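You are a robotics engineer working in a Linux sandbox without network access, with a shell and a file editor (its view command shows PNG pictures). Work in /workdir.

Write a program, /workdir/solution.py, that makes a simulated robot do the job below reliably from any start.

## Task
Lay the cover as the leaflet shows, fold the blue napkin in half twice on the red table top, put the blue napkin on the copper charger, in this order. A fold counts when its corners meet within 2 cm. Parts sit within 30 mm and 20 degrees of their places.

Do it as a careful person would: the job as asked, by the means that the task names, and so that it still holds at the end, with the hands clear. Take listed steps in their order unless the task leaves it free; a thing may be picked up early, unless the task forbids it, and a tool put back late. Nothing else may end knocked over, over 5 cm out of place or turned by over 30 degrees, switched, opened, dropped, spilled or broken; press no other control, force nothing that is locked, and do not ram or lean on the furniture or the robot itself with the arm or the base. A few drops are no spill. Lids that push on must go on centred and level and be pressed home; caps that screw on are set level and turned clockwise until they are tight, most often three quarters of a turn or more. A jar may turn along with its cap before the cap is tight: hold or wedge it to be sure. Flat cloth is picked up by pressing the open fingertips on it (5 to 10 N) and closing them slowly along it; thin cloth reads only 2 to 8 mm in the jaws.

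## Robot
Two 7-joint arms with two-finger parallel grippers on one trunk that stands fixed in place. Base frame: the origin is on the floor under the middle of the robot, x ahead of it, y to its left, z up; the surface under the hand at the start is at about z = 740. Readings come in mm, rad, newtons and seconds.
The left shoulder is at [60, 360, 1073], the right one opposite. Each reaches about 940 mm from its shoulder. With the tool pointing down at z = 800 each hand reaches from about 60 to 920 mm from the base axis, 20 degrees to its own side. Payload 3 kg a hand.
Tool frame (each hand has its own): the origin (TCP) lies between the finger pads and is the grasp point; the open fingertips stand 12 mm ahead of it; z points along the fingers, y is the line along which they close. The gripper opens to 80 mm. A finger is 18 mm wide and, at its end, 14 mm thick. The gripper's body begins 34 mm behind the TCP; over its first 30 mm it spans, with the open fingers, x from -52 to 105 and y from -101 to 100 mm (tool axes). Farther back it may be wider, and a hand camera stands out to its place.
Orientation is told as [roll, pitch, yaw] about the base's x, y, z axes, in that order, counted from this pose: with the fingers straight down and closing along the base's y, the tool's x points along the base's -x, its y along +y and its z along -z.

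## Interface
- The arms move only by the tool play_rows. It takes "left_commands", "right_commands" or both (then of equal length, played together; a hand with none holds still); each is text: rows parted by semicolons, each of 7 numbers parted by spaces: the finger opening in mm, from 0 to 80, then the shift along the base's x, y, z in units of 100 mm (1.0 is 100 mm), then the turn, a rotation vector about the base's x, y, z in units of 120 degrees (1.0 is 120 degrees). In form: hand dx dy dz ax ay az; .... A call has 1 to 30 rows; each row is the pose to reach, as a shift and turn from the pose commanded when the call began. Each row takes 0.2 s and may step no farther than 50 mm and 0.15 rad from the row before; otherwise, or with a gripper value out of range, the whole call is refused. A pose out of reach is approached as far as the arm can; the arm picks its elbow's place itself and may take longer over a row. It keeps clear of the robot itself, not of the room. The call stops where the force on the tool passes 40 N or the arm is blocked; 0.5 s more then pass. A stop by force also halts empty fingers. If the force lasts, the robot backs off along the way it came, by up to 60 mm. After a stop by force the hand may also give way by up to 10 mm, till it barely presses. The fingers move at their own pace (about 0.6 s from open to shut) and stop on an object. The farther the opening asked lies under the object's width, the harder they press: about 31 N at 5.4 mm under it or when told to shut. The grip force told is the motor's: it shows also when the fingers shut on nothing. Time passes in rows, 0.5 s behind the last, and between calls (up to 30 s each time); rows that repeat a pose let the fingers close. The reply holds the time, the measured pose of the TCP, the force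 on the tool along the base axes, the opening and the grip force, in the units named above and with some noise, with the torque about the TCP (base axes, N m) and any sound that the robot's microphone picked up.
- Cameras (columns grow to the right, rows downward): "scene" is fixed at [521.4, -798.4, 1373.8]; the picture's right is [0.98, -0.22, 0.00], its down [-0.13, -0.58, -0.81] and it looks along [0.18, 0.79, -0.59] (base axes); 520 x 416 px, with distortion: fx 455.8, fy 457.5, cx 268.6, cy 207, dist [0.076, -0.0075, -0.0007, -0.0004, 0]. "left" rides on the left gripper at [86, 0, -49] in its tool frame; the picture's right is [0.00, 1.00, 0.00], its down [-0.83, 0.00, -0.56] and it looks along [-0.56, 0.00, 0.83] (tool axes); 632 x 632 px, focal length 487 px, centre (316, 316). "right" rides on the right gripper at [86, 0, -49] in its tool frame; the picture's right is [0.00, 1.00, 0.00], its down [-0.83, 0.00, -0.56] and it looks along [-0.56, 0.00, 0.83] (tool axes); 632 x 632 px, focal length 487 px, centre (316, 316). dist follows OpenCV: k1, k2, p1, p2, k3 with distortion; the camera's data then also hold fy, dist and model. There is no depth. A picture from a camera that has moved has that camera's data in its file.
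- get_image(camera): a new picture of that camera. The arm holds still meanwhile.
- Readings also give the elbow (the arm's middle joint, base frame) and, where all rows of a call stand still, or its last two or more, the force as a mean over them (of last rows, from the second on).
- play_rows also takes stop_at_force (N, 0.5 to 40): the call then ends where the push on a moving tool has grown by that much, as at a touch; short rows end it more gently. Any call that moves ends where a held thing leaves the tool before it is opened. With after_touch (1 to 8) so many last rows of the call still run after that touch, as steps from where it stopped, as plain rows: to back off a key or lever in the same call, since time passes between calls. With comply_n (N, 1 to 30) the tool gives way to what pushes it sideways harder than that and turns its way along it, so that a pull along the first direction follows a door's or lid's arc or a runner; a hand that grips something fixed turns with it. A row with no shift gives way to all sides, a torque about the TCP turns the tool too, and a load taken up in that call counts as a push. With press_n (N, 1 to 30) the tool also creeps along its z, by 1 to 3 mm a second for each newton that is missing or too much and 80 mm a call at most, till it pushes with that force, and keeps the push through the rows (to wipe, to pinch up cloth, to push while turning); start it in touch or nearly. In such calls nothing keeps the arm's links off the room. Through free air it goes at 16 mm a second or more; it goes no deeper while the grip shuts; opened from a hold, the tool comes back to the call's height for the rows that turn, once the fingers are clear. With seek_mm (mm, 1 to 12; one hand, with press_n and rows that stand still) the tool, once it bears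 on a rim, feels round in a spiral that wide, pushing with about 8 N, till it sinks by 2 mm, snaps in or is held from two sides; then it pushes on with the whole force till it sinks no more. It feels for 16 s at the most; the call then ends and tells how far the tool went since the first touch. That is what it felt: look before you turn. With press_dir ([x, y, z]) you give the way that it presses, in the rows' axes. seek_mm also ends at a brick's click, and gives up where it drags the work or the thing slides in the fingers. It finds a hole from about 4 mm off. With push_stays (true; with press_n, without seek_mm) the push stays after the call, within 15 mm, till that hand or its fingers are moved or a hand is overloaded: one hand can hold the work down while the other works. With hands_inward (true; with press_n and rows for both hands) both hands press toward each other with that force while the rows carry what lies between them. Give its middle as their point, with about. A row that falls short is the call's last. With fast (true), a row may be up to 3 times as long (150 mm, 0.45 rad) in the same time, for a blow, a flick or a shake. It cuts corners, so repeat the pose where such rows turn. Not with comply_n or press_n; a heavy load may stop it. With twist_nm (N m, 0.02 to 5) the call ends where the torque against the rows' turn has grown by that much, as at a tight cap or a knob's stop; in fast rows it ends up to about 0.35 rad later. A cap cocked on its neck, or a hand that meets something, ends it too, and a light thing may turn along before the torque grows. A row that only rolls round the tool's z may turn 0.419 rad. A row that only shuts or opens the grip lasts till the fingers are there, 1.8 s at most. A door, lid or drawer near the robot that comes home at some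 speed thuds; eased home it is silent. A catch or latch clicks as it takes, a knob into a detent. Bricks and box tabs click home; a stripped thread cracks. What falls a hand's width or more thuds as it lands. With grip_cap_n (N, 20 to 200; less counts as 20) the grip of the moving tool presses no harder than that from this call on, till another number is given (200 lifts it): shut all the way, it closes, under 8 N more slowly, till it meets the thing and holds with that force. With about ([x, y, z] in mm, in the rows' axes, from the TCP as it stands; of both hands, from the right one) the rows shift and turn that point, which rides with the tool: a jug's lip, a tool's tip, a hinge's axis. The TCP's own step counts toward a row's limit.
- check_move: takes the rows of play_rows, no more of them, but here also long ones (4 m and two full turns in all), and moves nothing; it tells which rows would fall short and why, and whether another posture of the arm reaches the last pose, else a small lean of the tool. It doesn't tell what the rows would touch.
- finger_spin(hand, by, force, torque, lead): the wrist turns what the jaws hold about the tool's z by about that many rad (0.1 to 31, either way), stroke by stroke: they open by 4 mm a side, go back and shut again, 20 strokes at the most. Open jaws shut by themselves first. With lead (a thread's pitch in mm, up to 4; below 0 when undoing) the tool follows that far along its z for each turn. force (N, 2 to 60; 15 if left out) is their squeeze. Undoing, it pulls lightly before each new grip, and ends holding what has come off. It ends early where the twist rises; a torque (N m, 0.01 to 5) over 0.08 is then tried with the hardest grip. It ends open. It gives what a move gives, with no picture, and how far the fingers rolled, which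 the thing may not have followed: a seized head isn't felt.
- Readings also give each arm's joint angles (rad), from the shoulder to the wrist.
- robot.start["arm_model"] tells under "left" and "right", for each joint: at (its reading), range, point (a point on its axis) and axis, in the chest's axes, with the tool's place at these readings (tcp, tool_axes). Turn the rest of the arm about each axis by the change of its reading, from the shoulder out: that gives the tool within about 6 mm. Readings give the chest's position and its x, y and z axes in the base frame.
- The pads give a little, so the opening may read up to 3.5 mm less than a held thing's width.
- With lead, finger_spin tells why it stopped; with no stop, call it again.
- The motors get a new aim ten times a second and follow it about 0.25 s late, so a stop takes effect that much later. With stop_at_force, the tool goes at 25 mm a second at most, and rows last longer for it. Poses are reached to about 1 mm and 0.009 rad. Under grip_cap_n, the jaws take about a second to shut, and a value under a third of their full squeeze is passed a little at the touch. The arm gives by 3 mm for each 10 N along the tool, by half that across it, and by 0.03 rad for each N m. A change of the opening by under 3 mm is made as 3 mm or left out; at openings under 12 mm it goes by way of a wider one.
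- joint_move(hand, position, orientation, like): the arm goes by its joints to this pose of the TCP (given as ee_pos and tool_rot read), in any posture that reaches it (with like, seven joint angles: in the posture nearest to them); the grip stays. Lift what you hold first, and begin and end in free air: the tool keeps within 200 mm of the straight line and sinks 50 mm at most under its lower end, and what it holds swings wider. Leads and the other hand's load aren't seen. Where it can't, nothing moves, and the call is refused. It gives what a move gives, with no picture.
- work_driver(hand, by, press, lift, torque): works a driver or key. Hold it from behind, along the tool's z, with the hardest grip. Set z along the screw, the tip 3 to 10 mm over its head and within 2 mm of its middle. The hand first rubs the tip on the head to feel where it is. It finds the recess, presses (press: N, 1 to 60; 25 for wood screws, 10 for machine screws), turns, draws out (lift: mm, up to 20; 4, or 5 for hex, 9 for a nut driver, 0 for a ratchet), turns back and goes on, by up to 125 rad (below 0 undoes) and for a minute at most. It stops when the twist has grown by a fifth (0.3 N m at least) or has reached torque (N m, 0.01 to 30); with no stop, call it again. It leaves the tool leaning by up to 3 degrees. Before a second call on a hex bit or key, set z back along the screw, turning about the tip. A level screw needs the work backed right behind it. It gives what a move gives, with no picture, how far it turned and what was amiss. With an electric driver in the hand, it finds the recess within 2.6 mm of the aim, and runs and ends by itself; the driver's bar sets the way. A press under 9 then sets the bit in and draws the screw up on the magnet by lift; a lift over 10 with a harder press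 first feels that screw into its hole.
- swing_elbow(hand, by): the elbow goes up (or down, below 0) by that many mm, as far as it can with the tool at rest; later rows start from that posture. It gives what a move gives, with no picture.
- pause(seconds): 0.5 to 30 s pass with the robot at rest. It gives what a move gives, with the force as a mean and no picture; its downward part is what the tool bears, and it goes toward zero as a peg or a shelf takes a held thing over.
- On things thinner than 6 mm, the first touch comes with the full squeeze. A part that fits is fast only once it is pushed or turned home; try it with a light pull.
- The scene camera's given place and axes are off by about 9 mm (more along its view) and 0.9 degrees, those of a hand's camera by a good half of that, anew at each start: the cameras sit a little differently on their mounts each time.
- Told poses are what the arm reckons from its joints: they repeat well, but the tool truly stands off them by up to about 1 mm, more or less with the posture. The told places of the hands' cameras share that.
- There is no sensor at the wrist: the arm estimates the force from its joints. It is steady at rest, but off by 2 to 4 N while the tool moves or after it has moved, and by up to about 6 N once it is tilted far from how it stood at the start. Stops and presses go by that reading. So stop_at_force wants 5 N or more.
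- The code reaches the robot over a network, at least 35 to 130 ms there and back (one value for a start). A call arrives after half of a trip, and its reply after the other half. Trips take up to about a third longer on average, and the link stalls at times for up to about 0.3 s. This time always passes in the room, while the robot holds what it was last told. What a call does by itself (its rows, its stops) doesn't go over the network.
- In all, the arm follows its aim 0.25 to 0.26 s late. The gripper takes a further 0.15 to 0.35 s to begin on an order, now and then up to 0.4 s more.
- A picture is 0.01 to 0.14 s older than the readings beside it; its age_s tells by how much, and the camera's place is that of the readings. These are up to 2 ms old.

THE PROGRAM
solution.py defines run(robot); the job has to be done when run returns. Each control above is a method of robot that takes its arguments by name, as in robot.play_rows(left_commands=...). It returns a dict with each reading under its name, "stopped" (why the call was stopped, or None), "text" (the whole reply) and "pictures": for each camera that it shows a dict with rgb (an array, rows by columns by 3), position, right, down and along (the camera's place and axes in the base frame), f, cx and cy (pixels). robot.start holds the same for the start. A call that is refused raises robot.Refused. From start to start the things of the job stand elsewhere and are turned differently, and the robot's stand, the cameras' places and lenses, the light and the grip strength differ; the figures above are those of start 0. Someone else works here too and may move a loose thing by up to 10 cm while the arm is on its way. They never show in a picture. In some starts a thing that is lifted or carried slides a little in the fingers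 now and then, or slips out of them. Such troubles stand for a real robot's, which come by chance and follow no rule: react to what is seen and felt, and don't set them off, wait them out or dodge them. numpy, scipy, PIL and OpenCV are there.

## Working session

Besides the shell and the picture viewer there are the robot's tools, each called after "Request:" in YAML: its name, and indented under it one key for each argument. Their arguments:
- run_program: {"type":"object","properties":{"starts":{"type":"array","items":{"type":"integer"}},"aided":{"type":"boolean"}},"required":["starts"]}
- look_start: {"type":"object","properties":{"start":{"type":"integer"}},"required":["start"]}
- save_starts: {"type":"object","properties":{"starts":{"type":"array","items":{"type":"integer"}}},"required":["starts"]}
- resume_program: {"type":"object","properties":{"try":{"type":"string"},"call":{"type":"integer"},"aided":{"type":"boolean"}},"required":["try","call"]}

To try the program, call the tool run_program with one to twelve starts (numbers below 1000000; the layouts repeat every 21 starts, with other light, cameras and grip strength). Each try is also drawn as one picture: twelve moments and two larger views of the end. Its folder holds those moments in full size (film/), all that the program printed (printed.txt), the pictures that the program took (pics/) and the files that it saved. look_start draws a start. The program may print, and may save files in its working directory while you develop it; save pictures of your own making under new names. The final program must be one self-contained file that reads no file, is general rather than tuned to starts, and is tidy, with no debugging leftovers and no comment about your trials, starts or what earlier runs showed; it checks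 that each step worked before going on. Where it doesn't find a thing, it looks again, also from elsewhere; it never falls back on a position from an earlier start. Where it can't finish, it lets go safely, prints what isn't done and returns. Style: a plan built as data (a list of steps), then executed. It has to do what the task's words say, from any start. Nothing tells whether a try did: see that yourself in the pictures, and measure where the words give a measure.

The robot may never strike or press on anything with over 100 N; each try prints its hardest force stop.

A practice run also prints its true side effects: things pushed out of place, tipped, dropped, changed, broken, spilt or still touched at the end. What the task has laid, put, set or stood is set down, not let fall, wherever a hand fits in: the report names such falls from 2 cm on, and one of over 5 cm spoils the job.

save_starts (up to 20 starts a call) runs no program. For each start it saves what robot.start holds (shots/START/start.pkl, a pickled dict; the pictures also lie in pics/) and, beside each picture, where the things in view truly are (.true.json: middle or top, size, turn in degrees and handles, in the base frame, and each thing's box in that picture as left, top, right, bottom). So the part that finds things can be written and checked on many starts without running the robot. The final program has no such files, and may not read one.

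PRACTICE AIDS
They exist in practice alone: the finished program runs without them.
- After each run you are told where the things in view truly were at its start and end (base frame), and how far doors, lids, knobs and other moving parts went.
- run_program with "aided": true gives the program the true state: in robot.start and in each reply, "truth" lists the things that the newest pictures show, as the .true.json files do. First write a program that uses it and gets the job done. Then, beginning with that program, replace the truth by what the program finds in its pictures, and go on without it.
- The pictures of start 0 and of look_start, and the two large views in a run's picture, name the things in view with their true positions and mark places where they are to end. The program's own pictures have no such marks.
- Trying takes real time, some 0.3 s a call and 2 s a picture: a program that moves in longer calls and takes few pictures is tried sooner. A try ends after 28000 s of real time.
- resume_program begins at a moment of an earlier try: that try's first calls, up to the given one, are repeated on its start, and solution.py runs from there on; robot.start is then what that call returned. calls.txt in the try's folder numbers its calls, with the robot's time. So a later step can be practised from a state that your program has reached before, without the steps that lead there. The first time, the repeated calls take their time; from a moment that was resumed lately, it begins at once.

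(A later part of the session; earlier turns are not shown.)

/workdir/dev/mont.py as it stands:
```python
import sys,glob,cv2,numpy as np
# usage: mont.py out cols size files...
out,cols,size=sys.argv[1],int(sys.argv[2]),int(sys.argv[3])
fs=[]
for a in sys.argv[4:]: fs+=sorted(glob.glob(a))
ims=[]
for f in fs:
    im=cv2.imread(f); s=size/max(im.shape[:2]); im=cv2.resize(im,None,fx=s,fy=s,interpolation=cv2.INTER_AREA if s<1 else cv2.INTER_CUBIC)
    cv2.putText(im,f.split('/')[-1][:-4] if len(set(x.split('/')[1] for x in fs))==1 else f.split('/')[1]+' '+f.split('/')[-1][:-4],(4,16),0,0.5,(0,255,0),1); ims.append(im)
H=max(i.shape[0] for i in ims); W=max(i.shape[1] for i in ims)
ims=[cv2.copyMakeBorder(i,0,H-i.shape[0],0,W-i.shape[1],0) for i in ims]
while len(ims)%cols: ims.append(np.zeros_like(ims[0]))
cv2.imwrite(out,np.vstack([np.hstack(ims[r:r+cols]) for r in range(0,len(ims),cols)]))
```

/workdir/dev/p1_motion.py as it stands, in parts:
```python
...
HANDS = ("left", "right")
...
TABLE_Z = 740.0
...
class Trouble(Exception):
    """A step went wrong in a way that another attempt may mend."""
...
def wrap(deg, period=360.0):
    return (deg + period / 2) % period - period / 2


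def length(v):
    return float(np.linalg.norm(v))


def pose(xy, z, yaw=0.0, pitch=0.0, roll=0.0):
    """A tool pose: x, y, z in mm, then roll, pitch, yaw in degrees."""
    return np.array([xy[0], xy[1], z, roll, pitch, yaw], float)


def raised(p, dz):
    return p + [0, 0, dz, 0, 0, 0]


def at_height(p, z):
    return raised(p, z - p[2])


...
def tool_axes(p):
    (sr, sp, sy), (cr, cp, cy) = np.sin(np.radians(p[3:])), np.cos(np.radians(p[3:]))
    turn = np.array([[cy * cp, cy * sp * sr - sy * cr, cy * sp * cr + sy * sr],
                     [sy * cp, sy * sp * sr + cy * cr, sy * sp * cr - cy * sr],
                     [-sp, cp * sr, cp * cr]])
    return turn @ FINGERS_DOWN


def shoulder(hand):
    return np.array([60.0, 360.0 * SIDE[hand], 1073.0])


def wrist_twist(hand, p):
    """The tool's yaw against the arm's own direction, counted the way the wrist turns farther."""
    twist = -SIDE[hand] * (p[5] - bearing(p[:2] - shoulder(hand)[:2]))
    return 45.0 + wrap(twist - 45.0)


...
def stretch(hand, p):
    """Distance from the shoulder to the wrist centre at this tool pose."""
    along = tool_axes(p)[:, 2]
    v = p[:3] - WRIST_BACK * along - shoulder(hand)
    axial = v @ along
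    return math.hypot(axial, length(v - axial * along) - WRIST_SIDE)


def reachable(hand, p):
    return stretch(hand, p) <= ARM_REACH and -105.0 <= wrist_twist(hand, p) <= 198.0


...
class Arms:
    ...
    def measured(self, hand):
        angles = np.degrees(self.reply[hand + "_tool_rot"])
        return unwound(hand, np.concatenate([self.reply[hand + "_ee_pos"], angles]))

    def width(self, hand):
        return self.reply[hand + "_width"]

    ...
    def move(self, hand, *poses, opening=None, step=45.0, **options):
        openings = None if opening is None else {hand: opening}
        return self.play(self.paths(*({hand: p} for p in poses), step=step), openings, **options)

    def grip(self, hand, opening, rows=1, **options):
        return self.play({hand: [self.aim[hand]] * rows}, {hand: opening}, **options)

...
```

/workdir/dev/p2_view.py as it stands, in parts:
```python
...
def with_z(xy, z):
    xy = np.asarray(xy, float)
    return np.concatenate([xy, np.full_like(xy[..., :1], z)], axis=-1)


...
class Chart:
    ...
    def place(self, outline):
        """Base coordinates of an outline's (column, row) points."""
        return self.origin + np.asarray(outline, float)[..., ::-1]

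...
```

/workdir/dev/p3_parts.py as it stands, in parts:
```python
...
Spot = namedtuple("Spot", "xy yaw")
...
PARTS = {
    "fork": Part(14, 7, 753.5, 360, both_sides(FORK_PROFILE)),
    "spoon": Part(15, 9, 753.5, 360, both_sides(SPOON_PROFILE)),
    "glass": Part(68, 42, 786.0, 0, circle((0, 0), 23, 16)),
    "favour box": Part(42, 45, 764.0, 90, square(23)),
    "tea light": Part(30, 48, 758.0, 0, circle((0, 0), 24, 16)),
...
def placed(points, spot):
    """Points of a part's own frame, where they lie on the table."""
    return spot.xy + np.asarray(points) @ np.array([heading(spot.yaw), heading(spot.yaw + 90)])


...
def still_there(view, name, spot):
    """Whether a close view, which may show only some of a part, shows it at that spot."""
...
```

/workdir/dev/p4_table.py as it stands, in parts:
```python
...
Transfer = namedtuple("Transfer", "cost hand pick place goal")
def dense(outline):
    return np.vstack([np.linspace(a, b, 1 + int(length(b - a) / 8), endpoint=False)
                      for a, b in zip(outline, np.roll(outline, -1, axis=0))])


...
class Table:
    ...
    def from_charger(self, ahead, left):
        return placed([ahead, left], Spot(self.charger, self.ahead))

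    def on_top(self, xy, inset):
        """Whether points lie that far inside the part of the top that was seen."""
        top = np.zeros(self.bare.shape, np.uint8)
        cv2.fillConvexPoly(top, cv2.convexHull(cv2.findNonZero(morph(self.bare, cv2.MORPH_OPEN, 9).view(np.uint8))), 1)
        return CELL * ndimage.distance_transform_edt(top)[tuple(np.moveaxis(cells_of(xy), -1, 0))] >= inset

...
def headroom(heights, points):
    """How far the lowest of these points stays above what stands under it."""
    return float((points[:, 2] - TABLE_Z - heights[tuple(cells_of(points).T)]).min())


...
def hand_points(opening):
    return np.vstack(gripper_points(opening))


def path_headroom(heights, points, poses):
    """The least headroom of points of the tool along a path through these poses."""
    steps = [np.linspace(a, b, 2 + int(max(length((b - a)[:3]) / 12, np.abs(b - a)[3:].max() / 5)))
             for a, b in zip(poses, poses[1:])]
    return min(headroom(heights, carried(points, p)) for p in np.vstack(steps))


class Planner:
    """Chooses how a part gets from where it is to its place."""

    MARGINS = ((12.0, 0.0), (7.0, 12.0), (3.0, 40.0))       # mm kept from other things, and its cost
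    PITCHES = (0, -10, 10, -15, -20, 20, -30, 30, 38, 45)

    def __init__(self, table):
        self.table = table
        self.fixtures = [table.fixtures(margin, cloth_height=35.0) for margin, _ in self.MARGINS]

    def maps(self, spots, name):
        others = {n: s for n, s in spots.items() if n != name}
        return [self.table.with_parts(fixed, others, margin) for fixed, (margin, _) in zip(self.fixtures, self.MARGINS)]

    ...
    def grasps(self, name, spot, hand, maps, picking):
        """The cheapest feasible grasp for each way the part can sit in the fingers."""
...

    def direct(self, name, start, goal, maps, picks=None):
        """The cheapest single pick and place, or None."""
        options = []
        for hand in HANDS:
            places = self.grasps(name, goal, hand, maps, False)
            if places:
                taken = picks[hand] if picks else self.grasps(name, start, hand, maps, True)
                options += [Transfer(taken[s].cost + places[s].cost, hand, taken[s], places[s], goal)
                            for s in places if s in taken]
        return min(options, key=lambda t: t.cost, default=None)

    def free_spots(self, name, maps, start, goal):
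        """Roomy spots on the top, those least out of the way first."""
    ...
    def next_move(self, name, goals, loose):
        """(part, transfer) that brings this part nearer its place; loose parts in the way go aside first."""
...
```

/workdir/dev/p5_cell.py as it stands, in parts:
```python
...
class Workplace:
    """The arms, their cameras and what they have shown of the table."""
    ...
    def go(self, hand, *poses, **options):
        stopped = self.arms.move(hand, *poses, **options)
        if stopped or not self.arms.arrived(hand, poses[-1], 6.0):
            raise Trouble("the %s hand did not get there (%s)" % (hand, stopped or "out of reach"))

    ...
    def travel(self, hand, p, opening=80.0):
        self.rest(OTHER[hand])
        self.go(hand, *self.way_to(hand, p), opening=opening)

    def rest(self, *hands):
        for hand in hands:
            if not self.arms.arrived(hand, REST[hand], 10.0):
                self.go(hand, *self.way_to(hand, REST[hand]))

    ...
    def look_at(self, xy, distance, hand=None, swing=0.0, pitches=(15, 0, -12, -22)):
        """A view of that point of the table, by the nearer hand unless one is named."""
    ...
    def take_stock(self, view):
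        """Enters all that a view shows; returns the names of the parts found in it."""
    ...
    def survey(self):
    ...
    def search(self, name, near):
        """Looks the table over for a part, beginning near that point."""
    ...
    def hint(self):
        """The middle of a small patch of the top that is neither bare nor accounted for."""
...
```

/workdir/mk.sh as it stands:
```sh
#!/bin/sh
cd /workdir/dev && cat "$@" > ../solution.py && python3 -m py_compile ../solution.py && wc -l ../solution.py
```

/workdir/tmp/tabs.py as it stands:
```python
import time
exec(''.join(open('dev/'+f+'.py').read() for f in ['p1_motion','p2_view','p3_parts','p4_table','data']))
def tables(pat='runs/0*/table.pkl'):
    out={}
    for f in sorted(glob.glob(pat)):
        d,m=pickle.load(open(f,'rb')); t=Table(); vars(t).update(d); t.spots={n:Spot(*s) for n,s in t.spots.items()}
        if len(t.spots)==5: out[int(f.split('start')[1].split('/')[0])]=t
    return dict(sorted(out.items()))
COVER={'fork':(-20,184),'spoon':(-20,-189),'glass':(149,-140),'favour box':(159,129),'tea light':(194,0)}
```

View /workdir/tmp/a.png

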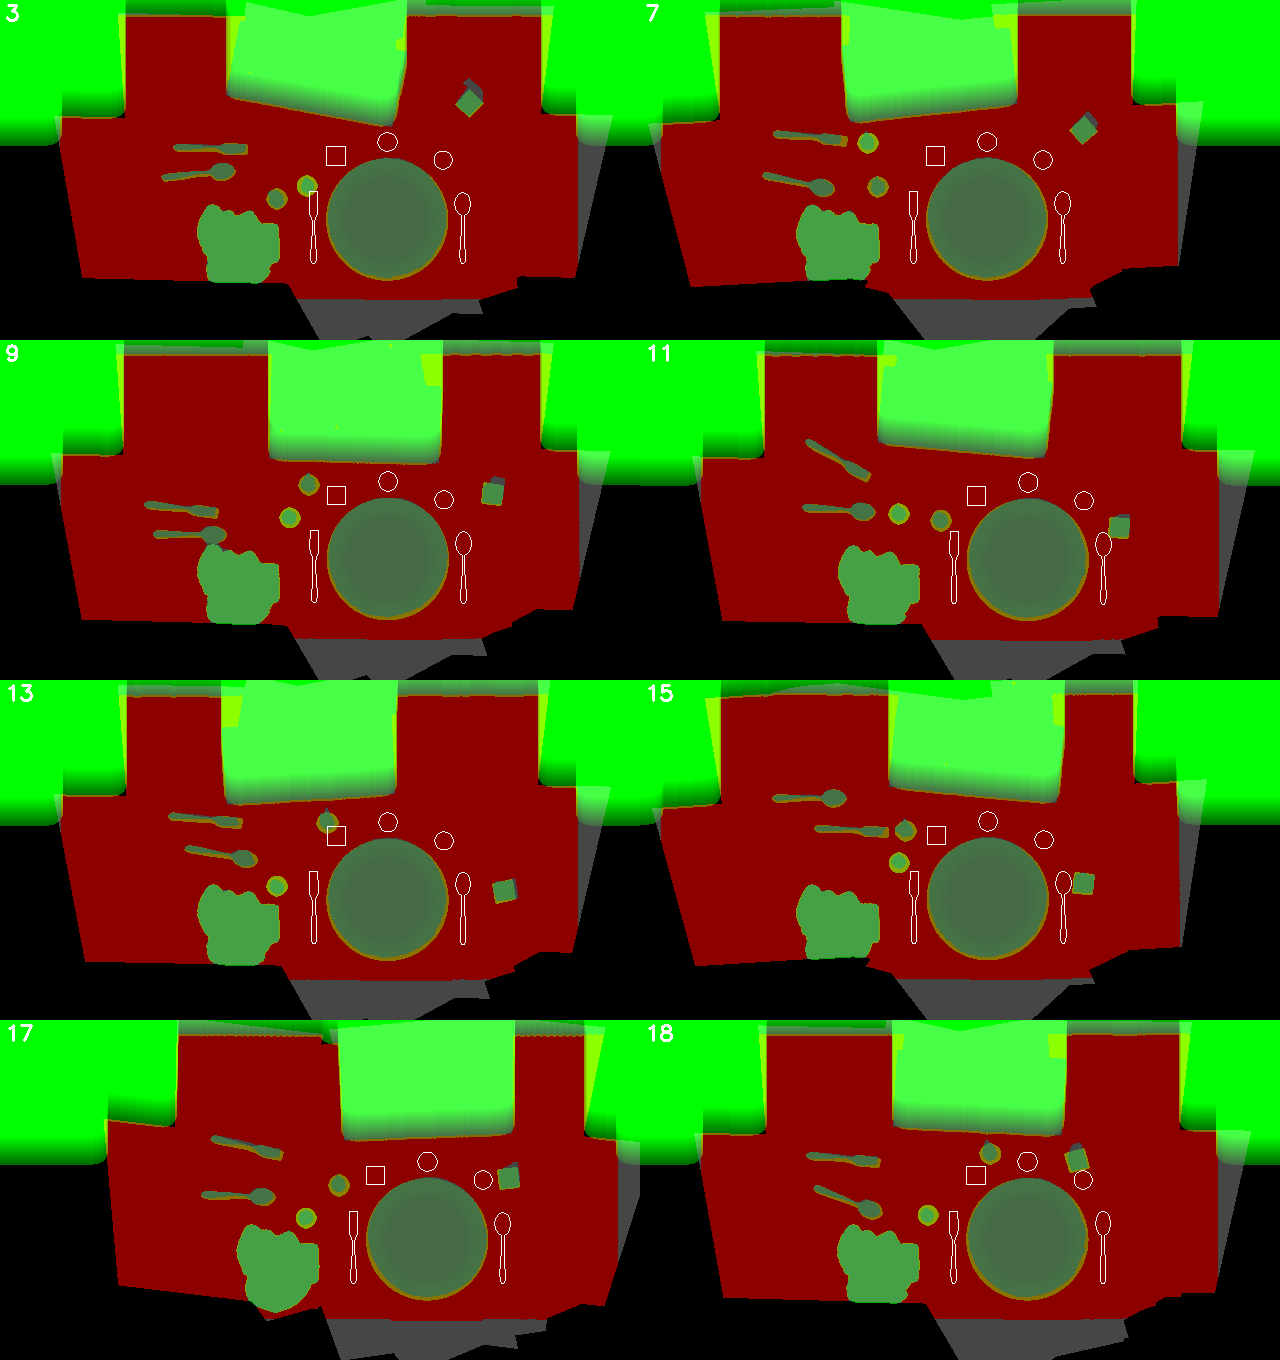

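```bash
cd /workdir && cat > tmp/plan.py <<'E'
exec(open('tmp/tabs.py').read())
TT=tables()
for i in map(int,sys.argv[1:] or TT):
    t=TT[i]
    goals={n:Spot(t.from_charger(*c),0.0) for n,c in COVER.items()}
    t0=time.time(); out=[]
    for k,n in enumerate(COVER):
        for _ in range(6):
            if length(t.spots[n].xy-goals[n].xy)<16 and abs(t.spots[n].yaw)<5: break
            try: m,tr=Planner(t).next_move(n,goals,list(COVER)[k:])
            except Trouble as e: out.append('!!'+str(e)); break
            t.spots[m]=tr.goal; off=length(tr.goal.xy-goals[m].xy)
            out.append('%s:%s c%d r%d p%d tw%d/%d%s'%(m[:2],tr.hand[0],tr.cost,tr.pick.pose[3],tr.pick.pose[4],wrist_twist(tr.hand,tr.pick.pose),wrist_twist(tr.hand,tr.place.pose),'' if off<1 else ' off%d'%off if off<16 else '->%d,%d,%d'%(*tr.goal.xy,tr.goal.yaw)))
    print(i,'%.0fs'%(time.time()-t0),' | '.join(out),flush=True)
E
python3 tmp/plan.py
```

```text
3 2s gl:r c6 r0 p0 tw14/23->800,-475,0 | fo:l c31 r0 p0 tw85/-31 | sp:l c5 r0 p0 tw79/52->500,25,-90 | sp:r c19 r0 p0 tw48/179 | gl:r c0 r0 p0 tw23/26 | fa:r c151 r-18 p38 tw136/156 | te:r c27 r0 p-10 tw8/16
7 2s fo:l c41 r7 p0 tw96/-23 | sp:l c86 r0 p30 tw-73/132 | gl:l c14 r0 p0 tw20/24->500,50,0 | gl:r c0 r0 p0 tw17/18 | fa:r c89 r0 p30 tw127/150 | te:l c1 r0 p0 tw16/0->500,100,0 | te:r c46 r0 p-15 tw13/9
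9 1s fo:l c19 r0 p0 tw95/-31 | sp:l c5 r0 p0 tw87/50->500,0,-90 | sp:r c19 r0 p0 tw50/179 | gl:r c32 r0 p-10 tw13/26 | fa:r c78 r0 p-10 tw87/-22 | !!no way to bring the tea light to its place
11 2s fo:l c104 r18 p0 tw116/-30 | fa:r c2 r0 p0 tw0/0->775,-400,-3 | sp:l c6 r0 p0 tw89/52->500,25,-90 | sp:r c19 r0 p0 tw48/179 | gl:r c74 r0 p-30 tw8/26 | fa:r c37 r0 p-10 tw90/-22 | te:r c28 r0 p-10 tw14/16
13 6s fo:l c64 r7 p0 tw91/-32 | sp:l c6 r0 p0 tw91/52->500,25,-90 | sp:r c19 r0 p0 tw48/179 | gl:r c9 r0 p0 tw-36/26 | !!no way to bring the favour box to its place | te:r c82 r0 p30 tw171/136
15 2s fo:l c20 r0 p0 tw86/-23 | sp:l c215 r-18 p30 tw-104/132 | gl:r c56 r0 p-20 tw8/3 | fa:r c126 r0 p30 tw80/150 | te:l c26 r0 p-10 tw43/0->500,100,0 | te:r c47 r0 p-15 tw13/-5
17 1s fo:l c78 r18 p0 tw91/-37 | sp:l c5 r0 p0 tw79/45->500,-75,-90 | sp:r c20 r0 p0 tw57/189 | gl:r c5 r0 p0 tw-16/78 | fa:r c38 r0 p-15 tw104/-16 | te:r c20 r0 p-10 tw21/23
18 1s fo:l c41 r7 p0 tw90/-31 | sp:l c6 r0 p0 tw105/50->500,0,-90 | sp:r c19 r0 p0 tw50/179 | gl:r c50 r0 p0 tw26/26 | !!no way to bring the favour box to its place | te:r c83 r0 p30 tw175/136
```

```bash
cd /workdir && cat > tmp/d.py <<'E'
exec(open('tmp/tabs.py').read())
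t=tables()[15]
goals={n:Spot(t.from_charger(*c),0.0) for n,c in COVER.items()}
t.spots['fork']=goals['fork']
P=Planner(t); maps=P.maps(t.spots,'spoon')
for s,g in sorted(P.grasps('spoon',t.spots['spoon'],'left',maps,True).items(),key=lambda x:x[1].cost)[:10]: print(s,round(g.cost),g.pose,g.opening,round(stretch('left',g.pose)))
print([ (s.xy.tolist(),s.yaw) for s in P.free_spots('spoon',maps,t.spots['spoon'],goals['spoon']) if all(length(s.xy-shoulder(h)[:2])<770 for h in HANDS)])
print(P.grasps('spoon',goals['spoon'],'right',maps,False))
print(P.grasps('spoon',goals['spoon'],'left',maps,False))
E
python3 tmp/d.py
```

```text
(0, 0, 0) 65 [902.6 374.  760.5  18.    0.  -90. ] 23.0 710
(0, 0, 180) 67 [902.6 374.  760.5 -18.    0.   90. ] 23.0 710
(10, 0, 0) 75 [902.6 374.  761.8  18.   10.  -90. ] 23.0 710
(-10, 0, 0) 76 [902.6 374.  761.8  18.  -10.  -90. ] 23.0 711
(0, 12, 0) 77 [902.6 362.  760.5  18.    0.  -90. ] 23.0 710
(-10, 0, 180) 77 [902.6 374.  761.8 -18.  -10.   90. ] 23.0 710
(10, 0, 180) 78 [902.6 374.  761.8 -18.   10.   90. ] 23.0 711
(0, 12, 180) 79 [902.6 362.  760.5 -18.    0.   90. ] 23.0 710
(-15, 0, 180) 83 [902.6 374.  762.2 -18.  -15.   90. ] 23.0 711
(0, -18, 0) 83 [902.6 392.  760.5  18.    0.  -90. ] 23.0 710
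[([600.0, 175.0], 0.0), ([550.0, -225.0], -45.0), ([500.0, 100.0], -90.0), ([500.0, 125.0], -90.0)]
{(0, 0, 0): Grasp(cost=np.float64(41.79826281036086), pose=array([ 630.5, -259.7,  753.5,    0. ,    0. ,    0. ]), opening=23.0), (0, 0, 180): Grasp(cost=np.float64(49.001737189639144), pose=array([ 630.5, -259.7,  753.5,    0. ,    0. ,  180. ]), opening=23.0), (-10, 0, 0): Grasp(cost=np.float64(51.79826281036086), pose=array([ 630.5, -259.7,  754.6,    0. ,  -10. ,    0. ]), opening=23.0), (10, 0, 180): Grasp(cost=np.float64(59.001737189639144), pose=array([ 630.5, -259.7,  754.6,    0. ,   10. ,  180. ]), opening=23.0), (0, 12, 0): Grasp(cost=np.float64(53.786178500235756), pose=array([ 642.5, -259.7,  753.5,    0. ,    0. ,    0. ]), opening=23.0), (0, 12, 180): Grasp(cost=np.float64(61.01382149976425), pose=array([ 642.5, -259.7,  753.5,    0. ,    0. ,  180. ]), opening=23.0), (-15, 0, 0): Grasp(cost=np.float64(56.79826281036086), pose=array([ 630.5, -259.7,  755.1,    0. ,  -15. ,    0. ]), opening=23.0), (0, -18, 0): Grasp(cost=np.float64(59.817342919386064), pose=array([ 612.5, -259.7,  753.5,    0. ,    0. ,   -0. ]), opening=23.0), (0, -18, 180): Grasp(cost=np.float64(66.98265708061393), pose=array([ 612.5, -259.7,  753.5,    0. ,    0. ,  180. ]), opening=23.0), (-20, 0, 0): Grasp(cost=np.float64(61.79826281036086), pose=array([ 630.5, -259.7,  755.6,    0. ,  -20. ,    0. ]), opening=23.0), (20, 0, 180): Grasp(cost=np.float64(69.00173718963914), pose=array([ 630.5, -259.7,  755.6,    0. ,   20. ,  180. ]), opening=23.0), (-10, 12, 0): Grasp(cost=np.float64(63.786178500235756), pose=array([ 642.5, -259.7,  754.6,    0. ,  -10. ,    0. ]), opening=23.0), (10, 12, 180): Grasp(cost=np.float64(71.01382149976425), pose=array([ 642.5, -259.7,  754.6,    0. ,   10. ,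  180. ]), opening=23.0), (-15, 12, 0): Grasp(cost=np.float64(68.78617850023576), pose=array([ 642.5, -259.7,  755.1,    0. ,  -15. ,    0. ]), opening=23.0), (-10, -18, 0): Grasp(cost=np.float64(69.81734291938606), pose=array([ 612.5, -259.7,  754.6,    0. ,  -10. ,   -0. ]), opening=23.0), (-10, -18, 180): Grasp(cost=np.float64(76.98265708061393), pose=array([ 612.5, -259.7,  754.6,    0. ,  -10. ,  180. ]), opening=23.0), (10, -18, 180): Grasp(cost=np.float64(76.98265708061393), pose=array([ 612.5, -259.7,  754.6,    0. ,   10. ,  180. ]), opening=23.0), (30, 0, 180): Grasp(cost=np.float64(79.00173718963914), pose=array([ 630.5, -259.7,  756.1,    0. ,   30. ,  180. ]), opening=23.0), (-20, 12, 0): Grasp(cost=np.float64(73.78617850023576), pose=array([ 642.5, -259.7,  755.6,    0. ,  -20. ,    0. ]), opening=23.0), (20, 12, 180): Grasp(cost=np.float64(81.01382149976425), pose=array([ 642.5, -259.7,  755.6,    0. ,   20. ,  180. ]), opening=23.0), (-15, -18, 0): Grasp(cost=np.float64(74.81734291938606), pose=array([ 612.5, -259.7,  755.1,    0. ,  -15. ,   -0. ]), opening=23.0), (-15, -18, 180): Grasp(cost=np.float64(81.98265708061393), pose=array([ 612.5, -259.7,  755.1,    0. ,  -15. ,  180. ]), opening=23.0), (-20, -18, 0): Grasp(cost=np.float64(79.81734291938606), pose=array([ 612.5, -259.7,  755.6,    0. ,  -20. ,   -0. ]), opening=23.0), (-20, -18, 180): Grasp(cost=np.float64(86.98265708061393), pose=array([ 612.5, -259.7,  755.6,    0. ,  -20. ,  180. ]), opening=23.0), (20, -18, 180): Grasp(cost=np.float64(86.98265708061393), pose=array([ 612.5, -259.7,  755.6,    0. ,   20. ,  180. ]), opening=23.0), (38, 0, 180): Grasp(cost=np.float64(87.00173718963914), pose=array([ 630.5, -259.7,  756.2,    0. ,   38. ,  180. ]), opening=23.0), (30, 12, 180): Grasp(cost=np.float64(91.01382149976425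), pose=array([ 642.5, -259.7,  756.1,    0. ,   30. ,  180. ]), opening=23.0), (30, -18, 180): Grasp(cost=np.float64(96.98265708061393), pose=array([ 612.5, -259.7,  756.1,    0. ,   30. ,  180. ]), opening=23.0), (38, 12, 180): Grasp(cost=np.float64(99.01382149976425), pose=array([ 642.5, -259.7,  756.2,    0. ,   38. ,  180. ]), opening=23.0), (38, -18, 180): Grasp(cost=np.float64(104.98265708061393), pose=array([ 612.5, -259.7,  756.2,    0. ,   38. ,  180. ]), opening=23.0)}
{(30, 0, 180): Grasp(cost=np.float64(92.39924219602317), pose=array([ 630.5, -259.7,  756.1,    0. ,   30. , -180. ]), opening=23.0), (38, 0, 180): Grasp(cost=np.float64(95.78840927717329), pose=array([ 630.5, -259.7,  756.2,    0. ,   38. , -180. ]), opening=23.0), (30, -18, 180): Grasp(cost=np.float64(103.87833861893412), pose=array([ 612.5, -259.7,  756.1,    0. ,   30. , -180. ]), opening=23.0), (38, 12, 180): Grasp(cost=np.float64(112.12660646357878), pose=array([ 642.5, -259.7,  756.2,    0. ,   38. , -180. ]), opening=23.0), (38, -18, 180): Grasp(cost=np.float64(107.41374235200506), pose=array([ 612.5, -259.7,  756.2,    0. ,   38. , -180. ]), opening=23.0)}
```

```bash
cd /workdir && python3 - <<'E'
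s=open('dev/p4_table.py').read()
i=s.index('    def direct(self')
s=s[:i]+'''    def picks(self, name, spots):
        maps = self.maps(spots, name)
        return {hand: self.grasps(name, spots[name], hand, maps, True) for hand in HANDS}

    def direct(self, name, picks, goal, maps):
        """The cheapest single pick and place, or None."""
        options = []
        for hand in HANDS:
            places = self.grasps(name, goal, hand, maps, False) if picks[hand] else {}
            options += [Transfer(picks[hand][s].cost + places[s].cost + 40, hand, picks[hand][s], places[s], goal)
                        for s in places if s in picks[hand]]
        return min(options, key=lambda t: t.cost, default=None)

    def free_spots(self, name, maps, start, goal):
        """Roomy spots on the top, those least out of the way first."""
        grid = self.table.points[::8, ::8].reshape(-1, 2)
        grid = grid[self.table.on_top(grid, 55) & (grid[:, 0] < 880)]
        yaws = {0: (0,), 90: (start.yaw, goal.yaw), 360: goal.yaw + np.arange(-90, 61, 30)}
        spots = [Spot(xy, yaw) for xy in grid for yaw in yaws[PARTS[name].symmetry]
                 if length(xy - start.xy) > 40 and length(xy - goal.xy) > 60]
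        outline = dense(PARTS[name].outline)
        spots = [s for s in spots if headroom(maps[0], with_z(placed(outline, s), TABLE_Z)) >= 0]
        inside = self.table.on_top(np.array([placed(outline, s) for s in spots]), 30).all(axis=1)
        return sorted((s for s, ok in zip(spots, inside) if ok),
                      key=lambda s: length(s.xy - start.xy) + length(s.xy - goal.xy) + abs(s.xy[0] - 650))

    def by_way_of(self, name, spots, picks, goal, candidates, enough):
        """Pairs of transfers through the first few candidate spots that serve, the cheapest first."""
        maps, pairs = self.maps(spots, name), []
        for spot in candidates[:80]:
            first = self.direct(name, picks, spot, maps)
            second = first and self.direct(name, self.picks(name, {**spots, name: spot}), goal, maps)
            if second:
                pairs.append([first, second])
            if len(pairs) == enough:
                break
        return sorted(pairs, key=total_cost)

    def route(self, name, goal, spots):
        """One transfer, or two by way of a spot that both grasps can serve; None if there is no way."""
        maps, picks = self.maps(spots, name), self.picks(name, spots)
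        givers = [hand for hand in HANDS if picks[hand]]
        takers = [hand for hand in HANDS if self.grasps(name, goal, hand, maps, False)]
        if not givers or not takers:
            return None
        single = self.direct(name, picks, goal, maps)
        options = [[single]] if single else []
        if single is None or single.cost > 120:
            between = [s for s in self.free_spots(name, maps, spots[name], goal)
                       if all(min(length(s.xy - shoulder(h)[:2]) for h in hands) < 785 for hands in (givers, takers))]
            options += self.by_way_of(name, spots, picks, goal, between, 6)
        return min(options, key=total_cost, default=None)

    def next_move(self, name, goals, later):
        """(part, transfer) that brings this part nearer its place. Parts that come later go aside
        first where they are in its way, or where it would shut them in."""
        spots = self.table.spots
        later = [n for n in later if n in spots]
        legs = self.route(name, goals[name], spots)
        if legs:
            for other in later:
                if not any(self.picks(other, {**spots, name: goals[name]}).values()):
                    transfer = self.set_aside(other, goals)
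                    if transfer:
                        return other, transfer
            return name, legs[0]
        for away in [(n,) for n in later] + list(itertools.combinations(later, 2)):
            if self.route(name, goals[name], {n: s for n, s in spots.items() if n not in away}):
                for other in away:
                    transfer = self.set_aside(other, goals)
                    if transfer:
                        return other, transfer
        raise Trouble("no way to bring the %s to its place" % name)

    def set_aside(self, name, goals):
        """A transfer to a spot clear of the other parts and of their places, or None."""
        spots = self.table.spots
        maps, picks = self.maps(spots, name), self.picks(name, spots)
        givers = [hand for hand in HANDS if picks[hand]]
        gap = 135 if PARTS[name].height > 45 else 60
        wanted = np.vstack([placed(dense(PARTS[n].outline), s)
                            for n, s in [*goals.items(), *spots.items()] if n != name])
        clear = [s for s in (self.free_spots(name, maps, spots[name], goals[name]) if givers else ())
                 if np.linalg.norm(wanted - s.xy, axis=1).min() > gap
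                 and min(length(s.xy - shoulder(hand)[:2]) for hand in givers) < 790]
        transfers = (self.direct(name, picks, spot, maps) for spot in clear[:80])
        return min(itertools.islice(filter(None, transfers), 6), key=lambda t: t.cost, default=None)


def total_cost(transfers):
    return sum(transfer.cost for transfer in transfers)
'''
s=s.replace("PITCHES = (0, -10, 10, -15, -20, 20, -30, 30, 38, 45)","PITCHES = (0, -10, 10, -15, -20, 20, -25, -30, 30, 38, 45)")
open('dev/p4_table.py','w').write(s)
s=open('tmp/plan.py').read().replace('list(COVER)[k:]','list(COVER)[k+1:]')
open('tmp/plan.py','w').write(s)
E
python3 tmp/plan.py
```

```text
3 4s gl:r c46 r0 p0 tw14/24->810,-480,0 | fo:l c71 r0 p0 tw85/-31 | sp:l c86 r0 p0 tw79/-29->590,60,0 | sp:r c74 r7 p0 tw-38/0 | gl:r c40 r0 p0 tw24/26 | fa:r c191 r-18 p38 tw136/156 | te:r c67 r0 p-10 tw8/16
7 5s fo:l c81 r7 p0 tw96/-23 | sp:l c126 r0 p30 tw-73/132 | gl:l c54 r0 p0 tw20/39->590,160,0 | gl:r c40 r0 p0 tw30/18 | fa:r c129 r0 p30 tw127/150 | te:l c42 r0 p0 tw16/51->530,160,0 | te:r c87 r0 p-15 tw27/9
9 5s fo:l c59 r0 p0 tw95/-31 | sp:l c58 r0 p0 tw87/-27->630,60,0 | sp:r c62 r7 p0 tw-36/0 | gl:r c72 r0 p-10 tw13/26 | te:l c117 r0 p30 tw171/-79->750,120,0 | fa:r c78 r0 p-10 tw87/-22 | te:l c40 r0 p0 tw25/22->690,100,0 | te:r c69 r0 p-10 tw-6/1
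11 7s fo:l c144 r18 p0 tw116/-30 | fa:r c41 r0 p0 tw0/7->670,-440,0 | sp:l c87 r0 p0 tw89/-28->610,60,0 | sp:r c62 r7 p0 tw-37/0 | gl:r c114 r0 p-30 tw8/26 | fa:r c78 r0 p-10 tw97/-22 | te:r c68 r0 p-10 tw14/16
13 3s fo:l c104 r7 p0 tw91/-32 | sp:l c87 r0 p0 tw91/-30->570,60,0 | sp:r c62 r7 p0 tw-39/0 | gl:r c49 r0 p0 tw-36/26 | te:r c126 r0 p30 tw171/134->770,60,0 | fa:r c73 r0 p-10 tw19/-23 | te:r c82 r0 p-15 tw-15/16
15 5s fo:l c60 r0 p0 tw86/-23 | sp:l c255 r-18 p30 tw-104/132 | gl:r c96 r0 p-20 tw8/3 | fa:r c166 r0 p30 tw80/150 | te:l c72 r0 p-10 tw43/-98->530,160,0 | te:r c87 r0 p-15 tw27/-5
17 3s fo:l c118 r18 p0 tw91/-37 | sp:l c58 r0 p0 tw79/-35->630,-40,0 | sp:r c61 r7 p0 tw-29/9 | gl:r c45 r0 p0 tw-16/78 | fa:r c78 r0 p-15 tw104/-16 | te:r c60 r0 p-10 tw21/23
18 2s fo:l c81 r7 p0 tw90/-31 | sp:l c87 r0 p0 tw105/52->510,20,-90 | sp:r c95 r13 p0 tw49/179 | fa:r c55 r0 p0 tw10/18->770,-400,15 | gl:r c50 r0 p0 tw26/26 | te:r c116 r0 p30 tw175/22->670,-440,0 | fa:r c79 r0 p-10 tw108/-23 | te:r c68 r0 p-10 tw37/16
```

```bash
cd /workdir && ls runs/005_start16/pics/*.png runs/006_start16/pics/*.png | tr '\n' ' '; python3 dev/mont.py tmp/a.png 5 300 'runs/00[56]_start16/pics/*_right.png'
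```

```text
runs/005_start16/pics/050_scene.png runs/005_start16/pics/065_left.png runs/005_start16/pics/068_left.png runs/005_start16/pics/070_left.png runs/005_start16/pics/072_scene.png runs/005_start16/pics/074_scene.png runs/005_start16/pics/076_right.png runs/006_start16/pics/070_right.png runs/006_start16/pics/072_right.png runs/006_start16/pics/076_scene.png runs/006_start16/pics/081_left.png runs/006_start16/pics/084_left.png runs/006_start16/pics/087_scene.png runs/006_start16/pics/089_scene.png runs/006_start16/pics/090_left.png runs/006_start16/pics/091_right.png 
```

View /workdir/tmp/a.png

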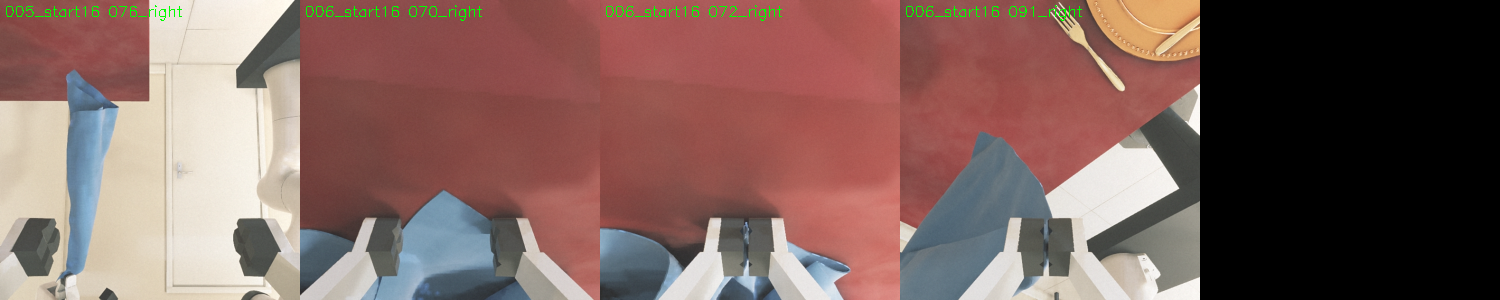

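```bash
cd /workdir && cat > dev/p6_cover.py <<'E'


# ---------------------------------------------------------------- laying the cover

# The leaflet's steps in their order: each part's place ahead of and left of the charger's middle.
COVER = {"fork": (-20, 184), "spoon": (-20, -189), "glass": (149, -140),
         "favour box": (159, 129), "tea light": (194, 0)}
PLACE_WITHIN, TURN_WITHIN = 11.0, 7.0
HOVER = 65.0


class Cover:
    """Brings the loose parts to their places round the charger."""

    def __init__(self, place):
        self.place, self.arms, self.table = place, place.arms, place.table

    def goals(self):
        return {name: Spot(self.table.from_charger(*at), self.table.ahead) for name, at in COVER.items()}

    def in_place(self, name, slack=1.0):
        spot, goal, symmetry = self.table.spots[name], self.goals()[name], PARTS[name].symmetry
        turn = abs(wrap(spot.yaw - goal.yaw, symmetry)) if symmetry else 0.0
        return length(spot.xy - goal.xy) <= slack * PLACE_WITHIN and turn <= slack * TURN_WITHIN

    def inspect(self, name, hand=None, near=None):
        """Looks closely at a part, and for it if it is not where it was."""
        near = self.table.spots[name].xy if near is None and name in self.table.spots else near
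        if near is None:
            near = self.place.hint()
        for distance, swing in ((310, 0), (350, 50), (350, -50)):
            view = self.place.look_at(near, distance, hand, swing, pitches=(10, 0, 20, -12, -22))
            if view and name in self.place.take_stock(view):
                if length(self.table.spots[name].xy - near) < 40:
                    return
                near = self.table.spots[name].xy
        self.place.search(name, near)

    def lay(self, name):
        later = list(COVER)[list(COVER).index(name) + 1:]
        for missing in [n for n in COVER if n not in self.table.spots and (n == name or n in later)]:
            self.inspect(missing)
        looked, moves = None, 0
        for _ in range(30):
            if name not in self.table.spots:
                self.inspect(name)
            if self.in_place(name, slack=1.0 if moves < 5 else 2.0):
                return
            mover, transfer = Planner(self.table).next_move(name, self.goals(), later)
            near = self.table.spots[mover].xy
            if looked == (mover, transfer.hand):
                moves += 1
                near = self.transfer(mover, transfer)
            self.inspect(mover, transfer.hand, near)
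            looked = mover, transfer.hand
        raise Trouble("the %s does not stay in its place" % name)

    def transfer(self, name, transfer):
        """One pick and place; returns where the part is to be looked for afterwards."""
        hand, start = transfer.hand, self.table.spots[name]
        way = self.carrying_way(name, transfer)
        self.place.travel(hand, raised(transfer.pick.pose, HOVER), transfer.pick.opening)
        if not still_there(self.place.view(hand), name, start):
            return start.xy
        try:
            self.pick(hand, name, transfer.pick.pose)
            self.place.go(hand, way[0], step=20.0)
            self.check_hold(hand, name)
            self.place.go(hand, *way[1:], step=30.0)
            self.check_hold(hand, name)
            self.set_down(hand, transfer.place.pose)
            self.table.spots[name] = transfer.goal
        except Trouble as trouble:
            print("moving the %s: %s" % (name, trouble))
            if self.holds(hand, name):
                self.set_down(hand, at_height(self.arms.aim[hand], transfer.place.pose[2]))
        self.arms.grip(hand, min(80.0, max(transfer.place.opening, self.arms.width(hand))))
        here = self.arms.aim[hand]
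        self.arms.move(hand, at_height(here, max(here[2], PARTS[name].grip_z + HOVER)), step=25.0)
        return here[:2]

    def holds(self, hand, name):
        return self.arms.opening[hand] == 0 and self.arms.width(hand) > 0.4 * PARTS[name].width

    def check_hold(self, hand, name):
        if not self.holds(hand, name):
            raise Trouble("it is not in the fingers")

    def pick(self, hand, name, p):
        self.arms.move(hand, p, step=5.0, stop_at_force=7.0)
        if self.arms.measured(hand)[2] > p[2] + 3.0:
            raise Trouble("the fingers met something on the way down")
        self.arms.grip(hand, 0.0)
        self.check_hold(hand, name)

    def set_down(self, hand, p):
        """Lowers the held part till the table takes it."""
        for force in (6.0, 9.0):
            self.arms.move(hand, raised(p, -2.0), step=5.0, stop_at_force=force)
            if self.arms.measured(hand)[2] < p[2] + 3.0:
                return

    def carrying_way(self, name, transfer):
        """The lowest path on which the hand and its load clear everything."""
        hand, pick, place = transfer.hand, transfer.pick.pose, transfer.place.pose
        foot = with_z(placed(dense(PARTS[name].outline), self.table.spots[name]), TABLE_Z)
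        load = (foot - pick[:3]) @ tool_axes(pick)
        points = np.vstack([hand_points(PARTS[name].width), load])
        heights = self.table.heights(8.0, without=(name,), cloth_height=55.0)
        for lift in (28, 42, 56, 70, 85, 110, 150):
            ends = raised(pick, lift), raised(place, lift)
            middle = (ends[0] + ends[1]) / 2
            for back in (0, 40, -40, 90):
                way = [ends[0], middle - [back, 0, 0, 0, 0, 0], ends[1]]
                if (reachable(hand, way[1]) and self.table.on_top(way[1][:2], 50)
                        and path_headroom(heights, points, way) > 10):
                    return way
        return [raised(pick, 120), raised(place, 120)]
E
cat > dev/e7.py <<'E'


def run(robot):
    w = Workplace(robot)
    w.survey()
    c = Cover(w)
    play = w.arms.play
    def spy(paths, openings=None, **o):
        s = play(paths, openings, **o)
        if s and not ('stop_at_force' in o): print('   STOP', w.arms.reply['clock'], s, [(h, w.arms.measured(h).round().tolist(), w.arms.width(h)) for h in paths])
        return s
    w.arms.play = spy
    tr = c.transfer
    def spy2(name, t):
        a = w.table.spots[name]
        r = tr(name, t)
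        print('%.0f %s %s c%d %s->%s' % (w.arms.reply['clock'], name, t.hand, t.cost, np.round([*a.xy, a.yaw]).astype(int).tolist(), np.round([*t.goal.xy, t.goal.yaw]).astype(int).tolist()), flush=True)
        return r
    c.transfer = spy2
    for n in COVER:
        try: c.lay(n)
        except Trouble as e: print('NOT DONE', n, e)
    w.rest(*HANDS)
    robot.get_image(camera='scene')
E
./mk.sh p1_motion.py p2_view.py p3_parts.py p4_table.py p5_cell.py p6_cover.py e7.py
```

```text
1097 ../solution.py
```

Request:
run_program:
  starts: [11]
  aided: true

```text
start 11: the program ran to its end; ended at 271 s after 153 calls; force stops 0; side effects: none; picture: runs/011_start11/film.png
truly, at the start (base frame, mm): dessert fork middle [902.0, 306.0, 746.0], turned -121.0 degrees; dessert spoon middle [773.0, 303.0, 747.0], turned -95.0 degrees; blue shot glass middle [764.0, 153.0, 774.0], turned -60.0 degrees; pink favour box middle [729.0, -399.0, 761.0], turned -93.0 degrees; gold tea light middle [748.0, 47.0, 755.0], turned -88.0 degrees; blue napkin middle [588.0, 220.0, 758.0], its own corners [[619.0, 304.0, 742.0], [673.0, 174.0, 741.0], [638.0, 104.0, 741.0], [505.0, 228.0, 741.0]], 29% lying open; red table top top [810.0, 0.0, 740.0], turned -90.0 degrees; cover charger top [650.0, -170.0, 745.0], turned -90.0 degrees; copper charger middle [650.0, -170.0, 747.0], turned -90.0 degrees; leaflet middle [1017.0, -13.0, 873.0], turned -95.0 degrees
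truly, at the end (base frame, mm): dessert fork middle [931.0, 285.0, 746.0], turned -122.0 degrees; dessert spoon middle [627.0, -359.0, 747.0], turned 0.0 degrees; blue shot glass middle [796.0, -311.0, 774.0], turned -76.0 degrees; pink favour box middle [807.0, -42.0, 761.0], turned 179.0 degrees; gold tea light middle [843.0, -172.0, 755.0], turned -103.0 degrees; blue napkin middle [588.0, 220.0, 758.0], its own corners [[619.0, 304.0, 742.0], [673.0, 174.0, 741.0], [638.0, 104.0, 741.0], [505.0, 228.0, 741.0]], 29% lying open; red table top top [810.0, 0.0, 740.0], turned -90.0 degrees; cover charger top [650.0, -170.0, 745.0], turned -90.0 degrees
moving the fork: it is not in the fingers
69 fork left c145 [902, 305, -121]->[630, 13, 0]
moving the fork: it is not in the fingers
89 fork left c192 [917, 295, -109]->[630, 13, 0]
NOT DONE fork the left hand did not get there (out of reach)
119 favour box right c41 [730, -399, -3]->[670, -440, 0]
151 spoon left c45 [775, 300, -94]->[650, 40, -30]
177 spoon right c46 [650, 40, -30]->[628, -360, 0]
202 glass right c115 [765, 153, 0]->[797, -312, 0]
208 glass right c40 [812, -311, 0]->[797, -312, 0]
213 glass right c40 [813, -311, 0]->[797, -312, 0]
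218 glass right c40 [813, -311, 0]->[797, -312, 0]
222 glass right c40 [813, -311, 0]->[797, -312, 0]
246 favour box right c78 [669, -440, 0]->[809, -43, 0]
266 tea light right c69 [749, 47, 0]->[843, -172, 0]
```

```bash
cd /workdir && cat runs/011_start11/calls.txt | sed -n '44,75p' | cut -c1-200; ls runs/011_start11/pics/*.png | wc -l; python3 dev/mont.py tmp/a.png 5 310 'runs/011_start11/pics/0[45]*_left.png' 'runs/011_start11/pics/1[1-3]*_right.png'
```

```text
44 67.7 s play_rows
45 68.8 s play_rows
46 73.6 s play_rows
47 73.7 s get_image
48 82.5 s play_rows
49 82.6 s get_image
50 85.8 s play_rows
51 86.9 s play_rows
52 88.1 s play_rows
53 89.2 s play_rows
54 93.8 s play_rows
55 100.1 s play_rows
56 102.5 s play_rows
57 102.5 s get_image
58 107.6 s play_rows
59 107.7 s get_image
60 110.8 s play_rows
61 112.5 s play_rows
62 113.5 s play_rows
63 114.9 s play_rows
64 117.0 s play_rows
65 118.1 s play_rows
66 119.3 s play_rows
67 121.0 s play_rows
68 121.1 s get_image
69 126.0 s play_rows
70 128.5 s play_rows
71 128.6 s get_image
72 135.9 s play_rows
73 136.0 s get_image
74 139.2 s play_rows
75 140.3 s play_rows
51
```

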